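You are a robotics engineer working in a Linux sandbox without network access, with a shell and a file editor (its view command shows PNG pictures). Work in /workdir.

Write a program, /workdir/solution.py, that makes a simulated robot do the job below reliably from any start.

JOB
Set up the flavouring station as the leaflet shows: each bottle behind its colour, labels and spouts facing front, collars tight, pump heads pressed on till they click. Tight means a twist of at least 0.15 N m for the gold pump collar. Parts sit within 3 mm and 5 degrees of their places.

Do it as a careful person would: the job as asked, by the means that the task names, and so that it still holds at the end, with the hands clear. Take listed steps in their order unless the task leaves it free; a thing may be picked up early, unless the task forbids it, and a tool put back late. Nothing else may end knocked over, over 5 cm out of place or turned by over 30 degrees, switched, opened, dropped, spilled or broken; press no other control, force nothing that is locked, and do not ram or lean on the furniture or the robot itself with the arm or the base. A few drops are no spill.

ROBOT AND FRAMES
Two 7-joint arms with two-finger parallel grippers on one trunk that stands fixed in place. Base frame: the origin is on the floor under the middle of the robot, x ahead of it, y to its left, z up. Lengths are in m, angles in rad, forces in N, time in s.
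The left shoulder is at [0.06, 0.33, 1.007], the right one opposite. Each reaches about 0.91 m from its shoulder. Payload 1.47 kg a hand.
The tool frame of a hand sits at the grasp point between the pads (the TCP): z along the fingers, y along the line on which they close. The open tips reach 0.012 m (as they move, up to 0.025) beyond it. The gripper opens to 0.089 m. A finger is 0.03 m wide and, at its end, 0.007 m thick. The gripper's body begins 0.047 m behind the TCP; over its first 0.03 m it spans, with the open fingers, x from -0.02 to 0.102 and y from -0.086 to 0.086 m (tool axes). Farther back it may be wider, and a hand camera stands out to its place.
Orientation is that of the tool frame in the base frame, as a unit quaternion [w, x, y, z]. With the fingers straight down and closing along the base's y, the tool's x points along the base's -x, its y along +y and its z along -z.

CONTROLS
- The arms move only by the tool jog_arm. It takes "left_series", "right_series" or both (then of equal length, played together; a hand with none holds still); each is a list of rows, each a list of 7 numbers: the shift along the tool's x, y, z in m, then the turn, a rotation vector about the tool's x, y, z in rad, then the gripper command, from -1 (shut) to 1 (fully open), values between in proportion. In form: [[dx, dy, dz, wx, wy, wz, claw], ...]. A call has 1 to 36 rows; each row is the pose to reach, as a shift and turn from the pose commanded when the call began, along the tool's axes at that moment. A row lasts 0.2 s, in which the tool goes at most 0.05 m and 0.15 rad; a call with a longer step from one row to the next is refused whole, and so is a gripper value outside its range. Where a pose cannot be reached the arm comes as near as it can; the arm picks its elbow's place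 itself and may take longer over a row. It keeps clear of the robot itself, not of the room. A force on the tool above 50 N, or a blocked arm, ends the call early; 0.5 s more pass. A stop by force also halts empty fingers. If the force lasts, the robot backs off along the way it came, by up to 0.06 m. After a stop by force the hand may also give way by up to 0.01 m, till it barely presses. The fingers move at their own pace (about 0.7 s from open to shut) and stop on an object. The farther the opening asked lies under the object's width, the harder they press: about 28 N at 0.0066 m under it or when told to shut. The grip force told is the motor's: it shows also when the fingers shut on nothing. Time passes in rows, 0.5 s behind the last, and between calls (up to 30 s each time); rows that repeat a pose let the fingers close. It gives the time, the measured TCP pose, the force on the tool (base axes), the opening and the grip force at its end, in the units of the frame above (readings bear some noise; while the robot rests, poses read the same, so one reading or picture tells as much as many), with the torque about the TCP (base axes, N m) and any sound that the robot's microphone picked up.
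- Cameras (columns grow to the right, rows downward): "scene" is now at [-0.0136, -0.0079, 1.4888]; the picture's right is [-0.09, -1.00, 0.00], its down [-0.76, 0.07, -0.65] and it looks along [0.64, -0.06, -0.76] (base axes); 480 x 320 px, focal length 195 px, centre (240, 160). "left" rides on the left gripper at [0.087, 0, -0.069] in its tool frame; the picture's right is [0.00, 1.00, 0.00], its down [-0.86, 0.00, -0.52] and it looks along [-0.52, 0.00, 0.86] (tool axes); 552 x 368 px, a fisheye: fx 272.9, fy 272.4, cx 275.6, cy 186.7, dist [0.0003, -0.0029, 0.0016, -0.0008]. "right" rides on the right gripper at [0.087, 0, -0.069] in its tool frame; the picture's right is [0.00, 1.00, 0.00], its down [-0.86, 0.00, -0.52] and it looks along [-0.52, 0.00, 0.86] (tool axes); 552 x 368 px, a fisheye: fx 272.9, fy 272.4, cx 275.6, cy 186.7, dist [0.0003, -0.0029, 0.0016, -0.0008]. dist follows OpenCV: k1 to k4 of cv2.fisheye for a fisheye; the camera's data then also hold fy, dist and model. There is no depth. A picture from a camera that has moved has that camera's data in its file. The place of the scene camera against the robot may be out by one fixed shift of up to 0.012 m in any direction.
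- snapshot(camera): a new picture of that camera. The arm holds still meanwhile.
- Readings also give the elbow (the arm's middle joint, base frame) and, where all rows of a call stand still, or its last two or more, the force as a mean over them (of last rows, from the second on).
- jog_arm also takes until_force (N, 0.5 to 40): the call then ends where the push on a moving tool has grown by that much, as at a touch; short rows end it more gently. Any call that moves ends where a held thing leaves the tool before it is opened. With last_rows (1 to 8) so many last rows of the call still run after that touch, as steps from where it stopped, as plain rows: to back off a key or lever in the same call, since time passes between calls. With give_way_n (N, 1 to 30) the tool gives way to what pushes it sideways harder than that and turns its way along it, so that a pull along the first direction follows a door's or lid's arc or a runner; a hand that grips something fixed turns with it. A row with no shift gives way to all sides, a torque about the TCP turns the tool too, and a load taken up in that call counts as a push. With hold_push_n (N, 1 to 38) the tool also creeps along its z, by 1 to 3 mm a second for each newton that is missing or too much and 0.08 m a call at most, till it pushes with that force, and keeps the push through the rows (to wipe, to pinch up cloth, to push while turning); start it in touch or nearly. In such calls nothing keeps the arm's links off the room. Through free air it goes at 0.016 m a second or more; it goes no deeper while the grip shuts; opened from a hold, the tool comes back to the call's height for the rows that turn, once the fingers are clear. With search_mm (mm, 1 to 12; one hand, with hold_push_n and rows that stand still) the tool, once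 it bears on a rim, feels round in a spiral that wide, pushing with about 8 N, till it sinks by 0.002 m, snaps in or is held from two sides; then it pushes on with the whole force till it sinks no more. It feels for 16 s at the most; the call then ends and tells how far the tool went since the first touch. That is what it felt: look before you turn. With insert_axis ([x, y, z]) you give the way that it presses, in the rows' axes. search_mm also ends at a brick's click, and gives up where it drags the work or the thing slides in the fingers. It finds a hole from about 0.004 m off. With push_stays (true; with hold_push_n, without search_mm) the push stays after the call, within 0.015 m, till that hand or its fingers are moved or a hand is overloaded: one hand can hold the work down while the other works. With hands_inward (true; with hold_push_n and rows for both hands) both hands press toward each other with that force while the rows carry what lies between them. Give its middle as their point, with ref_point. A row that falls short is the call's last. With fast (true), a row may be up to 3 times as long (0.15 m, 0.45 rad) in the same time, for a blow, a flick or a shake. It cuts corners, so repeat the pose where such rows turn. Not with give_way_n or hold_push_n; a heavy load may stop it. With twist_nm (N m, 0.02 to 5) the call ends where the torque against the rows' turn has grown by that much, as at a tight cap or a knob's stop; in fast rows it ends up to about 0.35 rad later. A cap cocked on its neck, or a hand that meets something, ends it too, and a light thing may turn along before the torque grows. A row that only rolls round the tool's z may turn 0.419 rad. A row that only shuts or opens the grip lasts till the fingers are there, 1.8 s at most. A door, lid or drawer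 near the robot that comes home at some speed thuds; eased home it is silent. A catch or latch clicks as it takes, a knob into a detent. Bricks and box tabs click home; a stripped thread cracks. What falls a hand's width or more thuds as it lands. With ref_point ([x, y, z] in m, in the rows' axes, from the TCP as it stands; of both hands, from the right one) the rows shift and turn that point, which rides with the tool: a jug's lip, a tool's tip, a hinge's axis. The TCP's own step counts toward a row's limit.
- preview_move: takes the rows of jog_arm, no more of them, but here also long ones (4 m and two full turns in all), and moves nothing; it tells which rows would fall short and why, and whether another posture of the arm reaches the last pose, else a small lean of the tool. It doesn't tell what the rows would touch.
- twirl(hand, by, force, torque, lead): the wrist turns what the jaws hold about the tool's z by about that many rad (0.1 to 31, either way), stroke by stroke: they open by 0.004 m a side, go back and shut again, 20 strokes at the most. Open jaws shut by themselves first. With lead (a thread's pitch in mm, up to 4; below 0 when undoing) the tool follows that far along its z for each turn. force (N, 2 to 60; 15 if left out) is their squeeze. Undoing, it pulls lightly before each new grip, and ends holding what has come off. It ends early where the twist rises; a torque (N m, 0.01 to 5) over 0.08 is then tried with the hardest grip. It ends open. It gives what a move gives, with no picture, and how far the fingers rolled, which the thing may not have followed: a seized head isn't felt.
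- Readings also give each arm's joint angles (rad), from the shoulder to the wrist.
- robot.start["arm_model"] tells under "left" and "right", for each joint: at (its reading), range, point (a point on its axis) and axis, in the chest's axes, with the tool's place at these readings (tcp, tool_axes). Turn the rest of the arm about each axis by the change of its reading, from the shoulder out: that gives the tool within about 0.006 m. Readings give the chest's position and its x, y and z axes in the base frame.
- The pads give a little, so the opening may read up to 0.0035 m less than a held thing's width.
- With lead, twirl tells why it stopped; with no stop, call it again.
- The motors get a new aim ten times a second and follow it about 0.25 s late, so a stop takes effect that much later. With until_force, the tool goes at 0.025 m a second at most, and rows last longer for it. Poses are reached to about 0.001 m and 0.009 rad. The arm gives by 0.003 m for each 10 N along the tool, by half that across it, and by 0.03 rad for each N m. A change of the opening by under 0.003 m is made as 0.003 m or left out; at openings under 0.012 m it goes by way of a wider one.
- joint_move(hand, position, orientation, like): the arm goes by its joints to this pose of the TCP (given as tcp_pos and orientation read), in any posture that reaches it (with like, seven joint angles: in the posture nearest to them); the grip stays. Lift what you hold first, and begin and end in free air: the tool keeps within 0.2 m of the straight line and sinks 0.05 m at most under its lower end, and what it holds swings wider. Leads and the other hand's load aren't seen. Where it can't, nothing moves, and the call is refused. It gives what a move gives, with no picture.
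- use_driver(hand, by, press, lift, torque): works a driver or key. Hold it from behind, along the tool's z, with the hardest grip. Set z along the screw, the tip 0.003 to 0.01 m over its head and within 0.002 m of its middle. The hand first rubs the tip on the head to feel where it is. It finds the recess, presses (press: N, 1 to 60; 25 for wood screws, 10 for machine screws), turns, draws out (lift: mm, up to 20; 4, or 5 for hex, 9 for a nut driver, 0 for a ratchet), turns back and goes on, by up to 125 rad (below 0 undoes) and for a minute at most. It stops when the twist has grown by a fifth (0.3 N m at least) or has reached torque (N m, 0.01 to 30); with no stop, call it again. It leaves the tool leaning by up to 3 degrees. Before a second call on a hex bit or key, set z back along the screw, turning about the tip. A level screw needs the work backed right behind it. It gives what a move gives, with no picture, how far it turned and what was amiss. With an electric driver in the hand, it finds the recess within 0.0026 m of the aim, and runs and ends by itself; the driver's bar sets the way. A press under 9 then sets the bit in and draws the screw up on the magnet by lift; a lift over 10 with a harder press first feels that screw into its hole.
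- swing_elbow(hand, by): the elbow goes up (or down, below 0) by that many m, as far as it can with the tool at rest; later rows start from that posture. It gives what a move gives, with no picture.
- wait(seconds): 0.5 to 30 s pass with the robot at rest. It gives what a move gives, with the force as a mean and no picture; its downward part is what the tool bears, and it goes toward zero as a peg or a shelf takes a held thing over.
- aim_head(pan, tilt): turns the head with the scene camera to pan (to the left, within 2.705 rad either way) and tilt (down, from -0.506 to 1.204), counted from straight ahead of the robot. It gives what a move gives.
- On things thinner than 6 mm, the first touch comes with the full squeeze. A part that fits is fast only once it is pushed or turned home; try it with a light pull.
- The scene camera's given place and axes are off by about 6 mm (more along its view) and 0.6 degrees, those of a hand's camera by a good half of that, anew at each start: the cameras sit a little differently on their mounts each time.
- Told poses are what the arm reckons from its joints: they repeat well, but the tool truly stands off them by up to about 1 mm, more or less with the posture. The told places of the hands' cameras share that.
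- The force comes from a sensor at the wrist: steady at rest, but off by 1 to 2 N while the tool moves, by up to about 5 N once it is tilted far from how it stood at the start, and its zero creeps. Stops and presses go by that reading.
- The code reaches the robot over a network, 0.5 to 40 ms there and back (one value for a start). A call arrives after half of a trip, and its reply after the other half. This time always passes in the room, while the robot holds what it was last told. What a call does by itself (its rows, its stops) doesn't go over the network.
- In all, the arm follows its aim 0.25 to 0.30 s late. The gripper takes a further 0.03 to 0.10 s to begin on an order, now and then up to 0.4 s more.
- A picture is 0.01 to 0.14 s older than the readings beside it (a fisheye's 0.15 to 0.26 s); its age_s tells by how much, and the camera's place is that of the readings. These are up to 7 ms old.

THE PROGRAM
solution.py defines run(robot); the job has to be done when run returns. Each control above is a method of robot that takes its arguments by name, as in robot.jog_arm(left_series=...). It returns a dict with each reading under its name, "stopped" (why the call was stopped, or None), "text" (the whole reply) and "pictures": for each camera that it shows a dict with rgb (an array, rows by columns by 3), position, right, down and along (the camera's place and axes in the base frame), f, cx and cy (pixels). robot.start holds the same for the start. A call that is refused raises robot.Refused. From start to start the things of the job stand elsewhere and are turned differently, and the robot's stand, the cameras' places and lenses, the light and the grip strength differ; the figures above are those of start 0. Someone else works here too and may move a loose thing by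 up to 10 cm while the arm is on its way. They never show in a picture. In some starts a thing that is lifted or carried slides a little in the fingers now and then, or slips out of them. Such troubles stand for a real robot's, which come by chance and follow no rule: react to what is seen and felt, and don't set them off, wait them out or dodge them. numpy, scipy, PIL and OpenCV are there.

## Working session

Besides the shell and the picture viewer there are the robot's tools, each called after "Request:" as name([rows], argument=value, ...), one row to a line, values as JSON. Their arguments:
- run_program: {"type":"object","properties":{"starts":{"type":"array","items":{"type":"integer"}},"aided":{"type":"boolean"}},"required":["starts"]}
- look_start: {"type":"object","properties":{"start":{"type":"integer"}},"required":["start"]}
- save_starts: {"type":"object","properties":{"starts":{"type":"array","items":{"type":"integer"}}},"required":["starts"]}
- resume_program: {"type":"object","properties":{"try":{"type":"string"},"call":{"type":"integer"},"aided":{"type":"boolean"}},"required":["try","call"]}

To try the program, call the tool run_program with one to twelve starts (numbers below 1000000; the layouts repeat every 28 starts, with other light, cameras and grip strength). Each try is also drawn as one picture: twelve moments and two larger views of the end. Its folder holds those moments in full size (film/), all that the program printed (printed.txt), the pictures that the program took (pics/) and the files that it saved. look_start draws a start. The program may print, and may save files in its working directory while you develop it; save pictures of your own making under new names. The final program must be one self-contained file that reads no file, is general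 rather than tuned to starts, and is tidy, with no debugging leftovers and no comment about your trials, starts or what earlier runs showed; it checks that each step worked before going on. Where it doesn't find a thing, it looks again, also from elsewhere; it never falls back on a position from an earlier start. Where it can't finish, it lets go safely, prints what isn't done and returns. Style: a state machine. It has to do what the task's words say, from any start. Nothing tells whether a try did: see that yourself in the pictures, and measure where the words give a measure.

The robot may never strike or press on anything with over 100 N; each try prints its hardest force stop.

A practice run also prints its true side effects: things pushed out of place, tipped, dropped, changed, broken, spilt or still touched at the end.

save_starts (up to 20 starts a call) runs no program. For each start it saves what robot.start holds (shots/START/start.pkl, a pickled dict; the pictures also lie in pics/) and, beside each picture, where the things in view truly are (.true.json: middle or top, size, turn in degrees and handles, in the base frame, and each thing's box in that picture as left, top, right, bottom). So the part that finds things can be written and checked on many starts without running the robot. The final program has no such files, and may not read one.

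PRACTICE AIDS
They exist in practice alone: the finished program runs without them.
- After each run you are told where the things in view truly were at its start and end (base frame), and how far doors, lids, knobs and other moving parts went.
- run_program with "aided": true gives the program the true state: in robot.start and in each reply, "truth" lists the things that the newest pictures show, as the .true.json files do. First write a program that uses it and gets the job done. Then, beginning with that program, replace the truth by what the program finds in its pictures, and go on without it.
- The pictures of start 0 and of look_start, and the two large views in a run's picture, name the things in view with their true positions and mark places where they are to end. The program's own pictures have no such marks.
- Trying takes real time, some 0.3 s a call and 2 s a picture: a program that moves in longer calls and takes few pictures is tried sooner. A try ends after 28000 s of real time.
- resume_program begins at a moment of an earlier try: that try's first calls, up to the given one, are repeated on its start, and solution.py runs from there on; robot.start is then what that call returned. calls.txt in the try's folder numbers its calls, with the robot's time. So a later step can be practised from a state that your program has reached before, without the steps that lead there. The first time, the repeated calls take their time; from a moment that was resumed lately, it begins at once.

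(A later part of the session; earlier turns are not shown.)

```bash
cd /workdir && cat src/p3_vision.py
```

```text
# ---------------------------------------------------------------- seeing

def ribs(grey):
    """High where fine stripes cover an area, low at single edges."""
    ripple = cv2.GaussianBlur(np.abs(grey - cv2.GaussianBlur(grey, (0, 0), 2)), (0, 0), 1.5)
    return cv2.medianBlur((150 * np.tanh(ripple / 10)).astype(np.uint8), 25).astype(np.float32)


LOOKS = {
    "black": lambda r, g, b: -(r + g + b) / 3,
    "white": lambda r, g, b: (r + g + b) / 3,
    "wood": lambda r, g, b: r - b,
    "gold": lambda r, g, b: np.minimum(r, 1.4 * g) - b,
    "orange": lambda r, g, b: 3 * np.minimum(r - g, g - b),
    "green": lambda r, g, b: g - np.maximum(r, b) + (g - r) / 2,
    "red": lambda r, g, b: r - g - np.abs(g - b),
    "blue": lambda r, g, b: b - np.maximum(r, g) + (b - r) / 2,
    "ribbed": lambda r, g, b: ribs(g),
    "shiny": lambda r, g, b: 0 * r,
    None: lambda r, g, b: 0 * r,
}
LOOK = {look: index for index, look in enumerate(LOOKS)}


def camera_pose(picture):
    axes = np.array([picture[key] for key in ("right", "down", "along")]).T
    return pose(picture["position"], Rotation.from_matrix(axes).as_matrix())


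class View:
    """One picture of a hand camera, with a map for each look that is high where that look is."""

    def __init__(self, picture, told_mount, mount, opening):
        self.tool = camera_pose(picture) @ inverse(told_mount)
        self.camera = self.tool @ mount
        self.opening = opening
        self.focal = np.array([picture["f"], picture["fy"]])
        self.centre = np.array([picture["cx"], picture["cy"]]) - 0.5
        self.bend = np.r_[picture["dist"][::-1], 1]
        self.rgb = picture["rgb"]
        self.size = np.array(self.rgb.shape[1::-1])
        rgb = cv2.GaussianBlur(self.rgb.astype(np.float32), (0, 0), 0.6)
        few = rgb[::4, ::4].reshape(-1, 3)
        grey = few[(few.min(1) > 0.7 * few.max(1)) & (few.min(1) > 50) & (few.max(1) < 250)]
        if len(grey) > 100:
            rgb /= np.median(grey / grey.mean(1, keepdims=True), axis=0)
        self.maps = np.array([look(*cv2.split(rgb)) for look in LOOKS.values()])
        self.free = self.free_area(finger_shape(opening), inverse(mount))

    def free_area(self, solids, frame):
        """The pixels inside the lens's circle that the hand does not cover."""
        covered = np.ones(self.rgb.shape[:2], np.uint8)
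        cv2.circle(covered, tuple(map(int, self.centre)), int(0.98 * self.focal[0]), 0, -1)
        covered[:2] = covered[int(0.89 * self.size[1]):] = covered[:, :2] = covered[:, -2:] = 1
        for solid in solids:
            cv2.fillConvexPoly(covered, cv2.convexHull(self.pixels(carry(frame, solid.points)).round().astype(np.int32)), 1)
        return cv2.dilate(covered, np.ones((5, 5))) == 0

    def with_fingers(self):
        other = copy(self)
        other.free = self.free_area([], None)
        return other

    def pixels(self, points):
        """Where points of the camera's frame lie in the picture."""
        across = np.hypot(points[..., 0], points[..., 1]) + 1e-9
        angle = np.arctan2(across, points[..., 2])
        return self.centre + self.focal * points[..., :2] * (angle * np.polyval(self.bend, angle ** 2) / across)[..., None]

    def rays(self, pixels):
        flat = (pixels - self.centre) / self.focal
        bent = np.linalg.norm(flat, axis=-1, keepdims=True) + 1e-9
        angle = bent / np.polyval(self.bend, bent ** 2)
        return np.concatenate([flat / bent * np.sin(angle), np.cos(angle)], axis=-1)

    def shows(self, pixels):
        nearest = np.clip(pixels + 0.5, 0, self.size - 1).astype(int)
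        return self.free[nearest[..., 1], nearest[..., 0]]

    def sample(self, looks, pixels):
        pixels = np.clip(pixels, 0, self.size - 1.001)
        corner = pixels.astype(int)
        (u, v), (a, b) = np.moveaxis(corner, -1, 0), np.moveaxis(pixels - corner, -1, 0)
        return ((1 - b) * ((1 - a) * self.maps[looks, v, u] + a * self.maps[looks, v, u + 1])
                + b * ((1 - a) * self.maps[looks, v + 1, u] + a * self.maps[looks, v + 1, u + 1]))

    def light(self, pixels):
        return self.sample(LOOK["white"], pixels) + 20


def cast(scene, rays):
    """Depth and look of what each ray meets first. The scene lists (solids, pose in the camera's frame)."""
    depths, looks = np.full(len(rays), np.inf), np.full(len(rays), LOOK[None])
    for solids, frame in scene:
        eye, local = inverse(frame)[:3, 3], rays @ frame[:3, :3]
        for solid in solids:
            depth = solid.entry(eye, local)
            looks[depth < depths] = LOOK[solid.look]
            depths = np.minimum(depth, depths)
    return depths, looks


def thinned(keep, most):
    chosen = np.flatnonzero(keep)
    return chosen[np.linspace(0, len(chosen) - 1, min(len(chosen), most)).astype(int)]


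class Outline:
    """Marks along those edges of a thing at which the picture should change from one look to another."""

    def __init__(self, view, solids, frame, others=(), most=400):
        eye = inverse(frame)[:3, 3]
        points, tangents, normals_a, normals_b = np.concatenate([solid.marks for solid in solids], axis=1)
        front_a, front_b = (((eye - points) * normals).sum(1) > 0 for normals in (normals_a, normals_b))
        keep = (front_a != front_b) | (front_a & ((normals_a * normals_b).sum(1) < 0.8))
        keep = thinned(keep & view.shows(view.pixels(carry(frame, points))), 3 * most)
        points, tangents = points[keep], tangents[keep]
        pixels, normals, length = self.lines(view, frame, points, tangents)
        probes = view.rays(np.vstack([pixels + k * normals for k in (0, -0.4, 0.4, -2, 2)]))
        depths, looks = (values.reshape(5, -1) for values in cast([(solids, frame), *others], probes))
        ranges = np.linalg.norm(carry(frame, points), axis=1)
        keep = (depths[0] > ranges - 0.7 * MM) & (length > 0.3 * view.focal[0] * MM / ranges)
        keep = thinned(keep & (looks[1] != looks[2]) & (looks[1:3] == looks[3:]).all(0), most)
        self.points, self.tangents, self.pixels, self.normals = points[keep], tangents[keep], pixels[keep], normals[keep]
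        self.inner, self.outer = looks[1:3, keep]
        self.leeway = np.clip(0.7 * MM * view.focal[0] / ranges[keep], 1, 2)
        self.either_way = np.minimum(self.inner, self.outer) == LOOK["shiny"]
        self.inner[self.either_way] = LOOK["white"]
        crowding = np.exp(6 * ((self.normals @ self.normals.T) ** 2 - 1)).sum(1) ** -0.6
        self.weights = crowding / (crowding.sum() + 1e-9) * min(1, len(keep) / 15)

    @staticmethod
    def lines(view, frame, points, tangents):
        pixels = view.pixels(carry(frame, points))
        along = view.pixels(carry(frame, points + MM * tangents)) - pixels
        return pixels, unit(along) @ [[0, 1], [-1, 0]], np.linalg.norm(along, axis=1)

    def signal(self, view, pixels):
        """What should fall across each mark, from its inner side to its outer."""
        return view.sample(self.inner, pixels) - view.sample(self.outer, pixels)

    def measure(self, view, reach):
        """Looks for each mark's edge within reach pixels; gives its offset along the normal and its clearness."""
        steps = np.arange(-reach - 1, reach + 1.01, 0.5)
        lines = self.pixels + steps[:, None, None] * self.normals
        aside = self.normals @ [[0, 1], [-1, 0]]
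        profile = sum(self.signal(view, lines + k * aside) for k in (-1, 0, 1)) / 3
        fall = profile[:-2] - profile[2:]
        fall = np.where(self.either_way, np.abs(fall), fall)
        peak = (fall[1:-1] >= fall[:-2]) & (fall[1:-1] > fall[2:])
        best = (np.where(peak, fall[1:-1], 0) * np.exp(-0.5 * (steps[2:-2, None] / reach) ** 2)).argmax(0)
        marks = np.arange(len(best))
        before, at, after = (fall[best + k, marks] for k in range(3))
        offsets = steps[best + 2] + 0.25 * (after - before) / np.maximum(2 * at - before - after, 1e-6)
        clearness = np.clip(at / view.light(self.pixels) / 0.06 - 0.2, 0, 1) * peak[best, marks]
        return np.where(clearness > 0, offsets, 0), clearness

    def agreement(self, view, frame, shifts, width):
        """How well the picture bears the outline out (at most 1) for each shift of the frame."""
        _, normals, _ = self.lines(view, frame, self.points, self.tangents)
        pixels = view.pixels(carry(frame, self.points) + shifts[:, None])
        fall = self.signal(view, pixels - width * normals) - self.signal(view, pixels + width * normals)
        fall = np.where(self.either_way, np.abs(fall), fall)
        shown = view.shows(pixels) * self.weights
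        return (np.tanh(fall / view.light(pixels) / 0.2) * shown).sum(1) / np.maximum(shown.sum(1), 0.8)


def refine(sights, spread, reaches=(5, 3, 2, 2)):
    """Fits parameters so that modelled edges fall on the pictures' edges.

    Each sight is (view, solids, place, others): place(x) is the thing's pose in the camera's frame and others
    the scene round it. Spread is how far each parameter is expected to lie from zero.
    Gives the parameters and, for each sight, the share of marks that found their edge."""
    spread = np.array(spread, float)
    x = np.zeros(len(spread))
    for reach in reaches:
        outlines = [Outline(view, solids, place(x * spread), others) for view, solids, place, others in sights]
        found = [outline.measure(sight[0], reach) for outline, sight in zip(outlines, sights)]
        clear = np.concatenate([clearness for _, clearness in found])
        trust = np.concatenate([np.full(len(c), min(1, 40 / max(len(c), 1)) / 0.3 ** 2) for _, c in found])

        def misses(x):
            return np.concatenate([((view.pixels(carry(place(x * spread), o.points)) - o.pixels) * o.normals).sum(1) - f[0]
                                   for (view, _, place, _), o, f in zip(sights, outlines, found)])
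        start, miss = x, misses(x)
        slopes = np.array([(misses(x + 0.01 * step) - miss) / 0.01 for step in np.eye(len(x))]).T
        for scale in (reach, reach / 2, reach / 3, reach / 4, reach / 4):
            weights = trust * clear / (1 + ((miss + slopes @ (x - start)) / scale) ** 2) ** 2
            normal = slopes.T @ (weights[:, None] * slopes) + np.eye(len(x))
            x = np.linalg.solve(normal, slopes.T @ (weights * (slopes @ start - miss)))
    close = np.abs(misses(x)) < np.concatenate([o.leeway for o in outlines])
    hits = np.split(clear * close, np.cumsum([len(o.points) for o in outlines])[:-1])
    return x * spread, [h @ o.weights for h, o in zip(hits, outlines)]


def sweep(view, solids, frame, radius, step, turns=(0,), others=()):
    """Tries a thing at level shifts and turns round a pose; gives the agreement and the pose of the best."""
    to_camera = inverse(view.camera)
    outline = Outline(view, solids, to_camera @ frame, [(s, to_camera @ f) for s, f in others], most=90)
    if len(outline.points) < 10:
        return 0.0, frame
    grid = np.arange(-radius, radius + step / 2, step)
    shifts = np.array([(x, y, 0) for x in grid for y in grid])
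    width = max(1.2, 0.7 * step * view.focal[0] / np.linalg.norm(frame[:3, 3] - view.camera[:3, 3]))
    frames = [pose(frame[:3, 3], turn(z=angle) @ frame[:3, :3]) for angle in turns]
    scores = np.array([outline.agreement(view, to_camera @ f, shifts @ to_camera[:3, :3].T, width) for f in frames])
    which, where = np.unravel_index(scores.argmax(), scores.shape)
    return scores[which, where], shifted(frames[which], shifts[where])


def fit(view, solids, frame, spread, others=(), reaches=(4, 3, 2, 2), middle=(0, 0, 0)):
    """Settles a thing on the picture's edges; gives the share of its edges found, and its pose.
    Spread is how far it may shift along and turn about its own axes (mm, degrees), at its middle."""
    def moved(x):
        return frame @ pose(x[:3]) @ pivot(middle, turn(*x[3:]))
    to_camera = inverse(view.camera)
    sights = [(view, solids, lambda x: to_camera @ moved(x), [(s, to_camera @ f) for s, f in others])]
    x, shares = refine(sights, np.multiply(spread, [MM] * 3 + [DEG] * 3), reaches)
    return shares[0], moved(x)


def in_sight(view, solids, frame, others):
    """Whether a picture would show enough of a thing to judge by."""
    to_camera = inverse(view.camera)
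    return len(Outline(view, solids, to_camera @ frame, [(s, to_camera @ f) for s, f in others]).points) >= 14


def search(view, solids, centre, radius, yaws, most):
    """The likeliest poses of an upright thing whose foot is level with the centre and within the radius of it."""
    points = np.vstack([solid.points for solid in solids if solid.look])
    arm = np.linalg.norm(points[:, :2], axis=1).max()
    step, cell = (6 * MM, 48 * MM) if arm > 0.1 else (3 * MM, 30 * MM)
    turns = np.arange(-15 * DEG, 15.1 * DEG, min(1.3 * step / arm, 10 * DEG)) if yaws else [0]
    grid = np.arange(-radius, radius + cell, 2 * cell)
    spots = [centre + (x, y, 0) for x in grid for y in grid if np.hypot(x, y) < radius + cell]
    found = sorted((sweep(view, solids, pose(spot, turn(z=yaw * DEG)), cell, step, turns)
                    for spot in spots for yaw in yaws or [0]), key=lambda item: -item[0])
    poses = []
    for score, frame in found:
        if score > 0.4 and all(distance(frame, other) > 15 * MM for other in poses):
            poses.append(frame)
    return poses[:most]


def fit_fingers(views, mount):
    """The shift of a camera on its mount at which the pictures show the open fingers."""
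    fingers, across = finger_shape(views[0].opening), np.arange(-9, 9.1, 1.5)
    shifts = MM * np.array([(x, y, z) for x in across for y in across for z in 2 * across])
    scores = sum(Outline(view, fingers, inverse(mount)).agreement(view, inverse(mount), shifts, 2.5) for view in views)
    return pose(-shifts[scores.argmax()])
```

```bash
cd /workdir && cat src/p4_arm.py src/p5_plan.py
```

```text
# ---------------------------------------------------------------- moving

FULL_OPENING = 0.0888
SHUT = 0.0
MOST_ROWS = 36
AWKWARD = np.array([0, 0, 2, 0, 2, 0, 0.5])    # how much each joint's turn from zero spoils a posture


class Trouble(Exception):
    """Something did not go as planned."""


def tool_axes(yaw, tilt):
    """Fingers leaning from straight down toward the yaw, with the camera above them."""
    return turn(z=yaw) @ turn(y=-tilt) @ np.diag([1.0, -1.0, -1.0])


def ahead(tool):
    """The level direction in which a tool leans."""
    return np.cross(UP, tool[:3, 1])


def tilt_of(tool):
    return np.arccos(-tool[2, 2])


def between(start, goal, shares):
    swing = Rotation.from_matrix(goal[:3, :3] @ start[:3, :3].T).as_rotvec()
    return [pose(start[:3, 3] + share * (goal[:3, 3] - start[:3, 3]), turn(*share * swing) @ start[:3, :3])
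            for share in shares]


class Chain:
    """An arm's joints and links."""

    def __init__(self, model, chest):
        self.at, self.axes = np.array(model["at"]), unit(np.array(model["axis"]))
        self.points = np.add(model["point"], chest)
        self.end = pose(np.add(model["tcp"], chest), Rotation.from_matrix(np.transpose(model["tool_axes"])).as_matrix())

    def forward(self, joints):
        """The tool's pose, and how it moves with each joint."""
        frame, points, axes = np.eye(4), [], []
        for point, axis, angle in zip(self.points, self.axes, joints - self.at):
            points.append(carry(frame, point))
            axes.append(frame[:3, :3] @ axis)
            swing = turn(*axis * angle)
            frame = frame @ pose(point - swing @ point, swing)
        tool = frame @ self.end
        return tool, np.hstack([np.cross(axes, tool[:3, 3] - points), axes]).T

    def solve(self, goal, joints, wanted, weights):
        """From the joints given, the posture for a tool pose that is nearest to the wanted one."""
        for round_ in range(40):
            tool, slopes = self.forward(joints)
            miss = np.r_[goal[:3, 3] - tool[:3, 3], unscrew(goal @ inverse(tool))[3:]]
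            scale = np.array([300, 300, 300, 100, 100, 100])
            rows = np.vstack([scale[:, None] * slopes, np.diag(weights), np.eye(7)])
            step = np.linalg.lstsq(rows, np.r_[scale * miss, weights * (wanted - joints), np.zeros(7)], rcond=None)[0]
            joints = joints + step / max(np.abs(step).max() / 0.3, 1)
            if np.abs(step).max() < 0.002:
                break
        return joints

    def bearing(self, tool):
        return np.arctan2(*(tool[:3, 3] - self.points[0])[1::-1])

    def squared(self, tool):
        """The pose turned about the upright till the tool leans straight away from the shoulder."""
        return pose(tool[:3, 3], tool_axes(self.bearing(tool), tilt_of(tool)))

    def posture(self, goal):
        """The joint angles for a tool pose that keep the elbow up and the wrist straight."""
        joints = np.array([self.bearing(goal), 0.4, 0, 1.9, 0, 0.3, 0])
        for stop in between(self.squared(goal), goal, (0, 0.25, 0.6, 1)):
            joints = self.solve(stop, joints, np.zeros(7), AWKWARD)
        return joints

    def agility(self, joints):
        """Near zero in those postures in which the joints have to race to move the tool."""
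        slopes = self.forward(joints)[1]
        return np.linalg.svd(np.vstack([4 * slopes[:3], slopes[3:]]), compute_uv=False)[-1]

    def hops(self, start, goal, splits=4):
        """Postures on the way to another, so close together that the tool keeps to the straight line.
        None if there are no such."""
        shares = (0.5, 0.25, 0.75)
        wanted = between(self.forward(start)[0], self.forward(goal)[0], shares)
        strays = [unscrew(inverse(frame) @ self.forward(start + share * (goal - start))[0])
                  for frame, share in zip(wanted, shares)]
        if np.linalg.norm(np.multiply(strays, [1, 1, 1, 0.1, 0.1, 0.05]), axis=1).max() < 9 * MM:
            return [goal]
        if splits == 0:
            return None
        middle = (start + goal) / 2
        middle = self.solve(wanted[0], middle, middle, np.ones(7))
        first = self.hops(start, middle, splits - 1)
        second = first and self.hops(middle, goal, splits - 1)
        return second and first + second

    def way(self, start, goal):
        """Postures that take the tool straight to a pose, or None.
        If need be, the tool leans straight away from the shoulder meanwhile."""
        for stops in ([], [self.squared(self.forward(start)[0]), self.squared(goal)]):
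            postures = [start] + [self.posture(stop) for stop in stops + [goal]]
            legs = [self.hops(a, b) for a, b in zip(postures, postures[1:])]
            if all(legs):
                return sum(legs, [])
        return None


class Arm:
    def __init__(self, robot, name):
        self.robot, self.name = robot, name
        self.side = 1 if name == "left" else -1
        self.chain = Chain(robot.start["arm_model"][name], robot.start["chest position"])
        self.shoulder = self.chain.points[0]
        self.home = pose([0.42, self.side * 0.38, 1.08], tool_axes(0, 25 * DEG))
        self.read(robot.start)
        self.aim, self.asked = self.tool, FULL_OPENING
        self.mounts_told = []
        self.mount_error = np.eye(4)
        self.handicap = 0        # grows with each setback in a step, so that the other arm gets its turn
        self.note_mount(robot.start["pictures"][name])

    def read(self, reply):
        w, x, y, z = reply[f"{self.name}_orientation"]
        self.tool = pose(reply[f"{self.name}_tcp_pos"], Rotation.from_quat([x, y, z, w]).as_matrix())
        self.opening = reply[f"{self.name}_opening"]
        self.force = np.array(reply[f"{self.name}_wrist_force"])
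        self.torque = np.array(reply[f"{self.name}_ft_torque"])
        self.joints = np.array(reply[f"{self.name}_joint angles"])
        self.clicked = any(sound in str(reply.get("heard")) for sound in ("snap", "click"))

    def note_mount(self, picture):
        self.mounts_told.append(unscrew(inverse(self.tool) @ camera_pose(picture)))
        self.mount_told = screw(np.median(self.mounts_told, axis=0))

    @property
    def mount(self):
        return self.mount_told @ self.mount_error

    def snapshot(self):
        picture = self.robot.snapshot(camera=self.name)["pictures"][self.name]
        self.note_mount(picture)
        return picture

    def view(self, picture=None):
        return View(picture or self.snapshot(), self.mount_told, self.mount, round(self.opening, 4))

    def facing(self, target, away, aside=0.0):
        """The tool pose from which the camera looks at a point; the farther the point, the more the tool leans."""
        tilt = np.interp(np.linalg.norm((target - self.shoulder)[:2]), (0.42, 0.6, 0.8), (20, 33, 46)) * DEG
        axes = tool_axes(self.chain.bearing(pose(target)) + aside, tilt)
        return pose(target - axes @ carry(self.mount, [0, 0, away]), axes)

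    def slack(self, tool):
        """How much reach is left at a pose."""
        wrist = tool[:3, 3] - 0.2468 * tool[:3, 2] - self.shoulder
        along = wrist @ tool[:3, 2]
        across = np.sqrt(max(wrist @ wrist - along ** 2, 0))
        return min(0.649 - np.hypot(along, across - 0.076), np.linalg.norm(wrist) - 0.26)

    def play(self, frames, openings=None, **options):
        """Runs rows of tool poses and openings; gives the reason if they were cut short."""
        openings = openings or [self.asked] * len(frames)
        for first in range(0, len(frames), MOST_ROWS):
            chunk = list(zip(frames, openings))[first:first + MOST_ROWS]
            rows = [[*map(float, unscrew(inverse(self.aim) @ frame)), min(2 * opening / FULL_OPENING - 1, 1)]
                    for frame, opening in chunk]
            reply = self.robot.jog_arm(**{f"{self.name}_series": rows}, **options)
            self.read(reply)
            self.aim, self.asked = chunk[-1]
            if reply["stopped"] or not options and distance(self.aim, self.tool) > 15 * MM:
                self.aim = self.tool
            if reply["stopped"]:
                return reply["stopped"]
        return None

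    def path(self, goals, pace):
        frames, start = [], self.aim
        for goal in goals:
            move = unscrew(inverse(start) @ goal)
            count = int(1.3 * max(np.linalg.norm(move[:3]) / pace, np.linalg.norm(move[3:]) / 0.14)) + 1
            even = np.arange(1, count + 1) / count
            frames += between(start, goal, even - 0.3 * np.sin(2 * np.pi * even) / (2 * np.pi)) + [goal]
            start = goal
        return frames

    def miss(self, goal):
        """How far, and by what angle, the tool is from a pose."""
        return np.linalg.norm(unscrew(inverse(goal) @ self.tool).reshape(2, 3), axis=1)

    def go(self, *goals, opening=None, pace=0.03, within=3 * MM):
        """Moves a short way through free air by way of the goals, and corrects its aim by the readings."""
        frames = self.path(goals, pace) + [goals[-1]]
        for _ in range(3):
            stop = self.play(frames, [self.asked if opening is None else opening] * len(frames))
            if stop:
                raise Trouble(f"the {self.name} hand was stopped: {stop}")
            way, angle = self.miss(goals[-1])
            self.aim = between(self.aim, self.tool, [0.5 if way < 2.5 * MM else 1])[0]
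            if way < within and angle < 6 * within:
                return
            frames = self.path(goals[-1:], pace)
        if way > 3 * MM or angle > 2 * DEG:
            raise Trouble(f"the {self.name} hand does not reach its goal")

    def feel(self, goals, force, step):
        """Moves by way of the goals till it meets something; tells whether it did."""
        frames = []
        for start, goal in zip([self.aim, *goals], goals):
            way, angle = np.linalg.norm(unscrew(inverse(start) @ goal).reshape(2, 3), axis=1)
            count = int(max(way, 0.1 * angle) / step) + 1
            frames += between(start, goal, np.arange(1, count + 1) / count)
        return self.play(frames, until_force=force) is not None

    def lower(self, by, force, step):
        return self.feel([shifted(self.aim, -by * UP)], force, step)

    def ease(self):
        """Takes the pressure off what the tool has been pressed down on."""
        self.play(self.path([shifted(self.aim, (self.tool[2, 3] - self.aim[2, 3]) * UP)], 0.01))

    def rest(self):
        """The force on the tool as it stands still."""
        self.play([self.aim] * 3)
        return self.force

    def nudge(self, direction, most, force=1.3):
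        """Shifts the tool in tiny steps, resting after each, till it bears lightly on something.
        Gives how many mm it went, or None if it met nothing."""
        start, idle = self.aim, self.rest()
        for way in np.arange(0.7, most, 0.7):
            self.play([shifted(start, way * MM * direction)] * 4)
            if (idle - self.force) @ direction > force:
                return way
        return None

    def fingers(self, opening):
        self.play([self.aim] * 2, [opening] * 2)

    def hop(self, goal, joints):
        x, y, z, w = map(float, Rotation.from_matrix(goal[:3, :3]).as_quat())
        reply = self.robot.joint_move(hand=self.name, position=goal[:3, 3].tolist(), orientation=[w, x, y, z],
                                      like=joints.tolist())
        self.read(reply)
        self.aim = self.tool if reply["stopped"] else goal
        if reply["stopped"]:
            raise Trouble(f"the {self.name} hand was stopped: {reply['stopped']}")

    def glide(self, *goals):
        """Moves a long way through free air by way of the goals, in postures of its own choice."""
        for goal in goals:
            postures = self.chain.way(self.joints, goal)
            if postures is None:
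                self.go(goal)
                continue
            for joints in postures[:-1]:
                self.hop(self.chain.forward(joints)[0], joints)
            self.hop(goal, postures[-1])


# ---------------------------------------------------------------- planning

TILTS = np.arange(5, 51, 5) * DEG
BEST_TILT = 18 * DEG
YAWS = np.arange(-75, 76, 5) * DEG
IMPOSSIBLE = 1e4


def cloud(scene):
    return np.vstack([carry(frame, solid.points[::2]) for solids, frame in scene for solid in solids])


def grip_pose(kind, yaw, tilt):
    """The tool's pose in the frame of the part that it grips, with the part well inside the pads' edges."""
    axes, inset = tool_axes(yaw, tilt), min(10, 3 / np.sin(tilt))
    pinch = np.add(kind.pinch, inset * np.sin(tilt) * UP) * MM
    return pose(pinch - axes @ [(inset - 15) * MM, 0, finger_tip(kind.width * MM)], axes)


def pinch_point(kind, frame):
    return carry(frame, np.multiply(kind.pinch, MM))


def lookout(arm, kind, frame, direction):
    """The pose from which a hand looks at a part along a level direction, as steeply as suits the arm."""
    back, up, tilt = kind.standoff
    point, yaw = pinch_point(kind, frame), np.arctan2(direction[1], direction[0])
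    plain = shifted(pose(point, tool_axes(yaw, tilt * DEG)), (up * UP - back * turn(z=yaw)[:, 0]) * MM) @ pose((0, 0, -0.02))
    options = [(swing, pivot(point, turn(*plain[:3, 1] * swing * DEG)) @ plain) for swing in (0, 7, 14, 21, -7, -14, -21)]
    return min(options, key=lambda option: (option[0] / 7) ** 2 + stretch(arm, option[1]) + folding(arm, option[1]))[1]


def room(tool, opening, obstacles):
    """How near the hand comes to the obstacle points."""
    points = carry(inverse(tool), obstacles)
    return min(solid.gap(points) for solid in finger_shape(opening) + HAND_BODY)


def stretch(arm, tool):
    """The cost of a tool pose that leaves little reach."""
    slack = arm.slack(tool) / MM
    return max(35 - slack, 0) ** 2 / 20 + IMPOSSIBLE * (slack < 6)


def folding(arm, tool):
    """The cost of a tool pose at which the elbow is folded far."""
    return (max(arm.chain.posture(tool)[3] - 2.65, 0) * 25) ** 2


def stiffness(arm, tool):
    """The cost of a tool pose, and of the last of the way down to it, at which the joints move the tool badly."""
    agility = min(arm.chain.agility(arm.chain.posture(shifted(tool, height * UP))) for height in (0, 0.05))
    return (max(0.16 - agility, 0) * 40) ** 2 + folding(arm, tool)


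def strain(arm, kind, tool, obstacles):
    """The cost of a tool pose: little reach left, little room round the hand, a wrist turned far aside,
    or an arm across the robot's chest."""
    cost = max(stretch(arm, tool), stretch(arm, shifted(tool, 0.08 * UP)))
    if cost > IMPOSSIBLE or tilt_of(tool) > 55 * DEG:
        return IMPOSSIBLE
    gap = room(tool, kind.opening * MM, obstacles) / MM
    natural = unit((tool[:3, 3] - arm.shoulder) * (1, 1, 0))
    across = max(-arm.side * tool[1, 3] / MM, 0)
    return cost + max(8 - gap, 0) ** 2 + IMPOSSIBLE * (gap < -4) + 10 * (1 - natural @ ahead(tool)) + (across / 50) ** 2


def near(obstacles, frame, kind):
    """Those obstacle points that a hand could meet on its way down to a part."""
    point = pinch_point(kind, frame)
    points = obstacles[np.linalg.norm(obstacles - point, axis=1) < 0.24]
    points = np.vstack([points - drop * UP for drop in (0, 0.02, 0.04)])
    return np.vstack([points[points[:, 2] > point[2] + 2 * MM], point - UP])


def choose_grip(arms, kind, frame, seat, obstacles):
    """Chooses the arm, the tool's pose at the part, and its pose with the part in its place."""
    round_part, round_seat = near(obstacles, frame, kind), near(obstacles, seat, kind)
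    leans = [pivot(np.multiply(kind.pinch, MM), turn(y=-angle * DEG)) for angle in kind.leans]
    options = []
    for arm in arms:
        for tilt in TILTS:
            grips = [grip_pose(kind, yaw, tilt) for yaw in (np.multiply(kind.yaws, DEG) if kind.yaws else YAWS)]
            takes = [min(((strain(arm, kind, frame @ leaning @ grip, round_part) + 10 * lean(leaning), leaning @ grip)
                          for leaning in leans), key=by_first) for grip in grips]
            puts = [(strain(arm, kind, seat @ grip, round_seat), grip) for grip in grips]
            if kind.yaws:
                take, put = min(zip(takes, puts), key=lambda pair: pair[0][0] + pair[1][0])
            else:
                take, put = min(takes, key=by_first), min(puts, key=by_first)
            cost = take[0] + put[0] + ((tilt - BEST_TILT) / (8 * DEG)) ** 2 + arm.handicap
            if cost < IMPOSSIBLE:
                options.append((cost + stiffness(arm, frame @ take[1]) + stiffness(arm, seat @ put[1]), arm, take[1], put[1]))
    if not options:
        raise Trouble(f"no hand gets at both the {kind.name} and its place")
    return min(options, key=by_first)[1:]


def choose_stroke(arms, collar, obstacles):
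    """Chooses the arm that is to turn a collar, the tool's pose as a stroke begins, and the stroke's angle."""
    points = near(obstacles, collar, COLLAR)
    options = []
    for tilt in TILTS:
        grips = [grip_pose(COLLAR, yaw, tilt) for yaw in YAWS]
        gaps = [room(collar @ grip, COLLAR.opening * MM, points) for grip in grips]
        for arm in arms:
            margins = np.minimum(gaps, [arm.slack(shifted(collar @ grip, 0.06 * UP)) / 6 for grip in grips])
            for index in np.flatnonzero(margins > 0):
                margins[index] = min(margins[index], (arm.chain.agility(arm.chain.posture(collar @ grips[index])) - 0.14) / 10)
            for low in range(len(YAWS)):
                for high in range(low + 4, min(low + 21, len(YAWS))):
                    worth = 20 * min(margins[low:high + 1].min() / MM, 4) + high - low - 20 * abs(tilt - BEST_TILT) - arm.handicap / 2
                    options.append((worth, arm, grips[high], YAWS[high] - YAWS[low]))
    return max(options, key=by_first)[1:]


def route(start, goal, body, obstacles, floor):
    """The lowest of a few ways from one tool pose to another: up, across and down.
    The body is given as points in the tool frame."""
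    cell, origin = 5 * MM, np.array([0.0, -1.0])
    heights = np.full((240, 400), floor, np.float32)

    def cells(points):
        return tuple(np.clip((points[:, :2] - origin) / cell, 0, np.subtract(heights.shape, 1)).astype(int).T)
    np.maximum.at(heights, cells(obstacles), obstacles[:, 2])
    heights = cv2.dilate(heights, cv2.getStructuringElement(cv2.MORPH_ELLIPSE, (7, 7)))
    (x0, y0, z0), (x1, y1, z1) = start[:3, 3], goal[:3, 3]
    options = []
    for lane in (None, min(x0, x1), min(x0, x1) - 0.06):
        corners = [] if lane is None else [pose((lane, y0, z0), start[:3, :3]), pose((lane, y1, z1), goal[:3, :3])]
        stops = [start, *corners, goal]
        height, length = min(z0, z1), 0
        for a, b in zip(stops, stops[1:]):
            length += distance(a, b)
            for frame in between(a, b, np.linspace(0, 1, int(distance(a, b) / 0.015) + 3)):
                points = carry(frame, body)
                height = max(height, frame[2, 3] + (heights[cells(points)] - points[:, 2]).max() + 12 * MM)
        options.append((height + 0.15 * length, [shifted(stop, max(height - stop[2, 3], 0) * UP) for stop in stops]))
    stops = [start] + min(options, key=by_first)[1] + [goal]
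    return [b for a, b in zip(stops, stops[1:-1]) if distance(a, b) > 2 * MM and distance(b, goal) > 2 * MM] + [goal]
```

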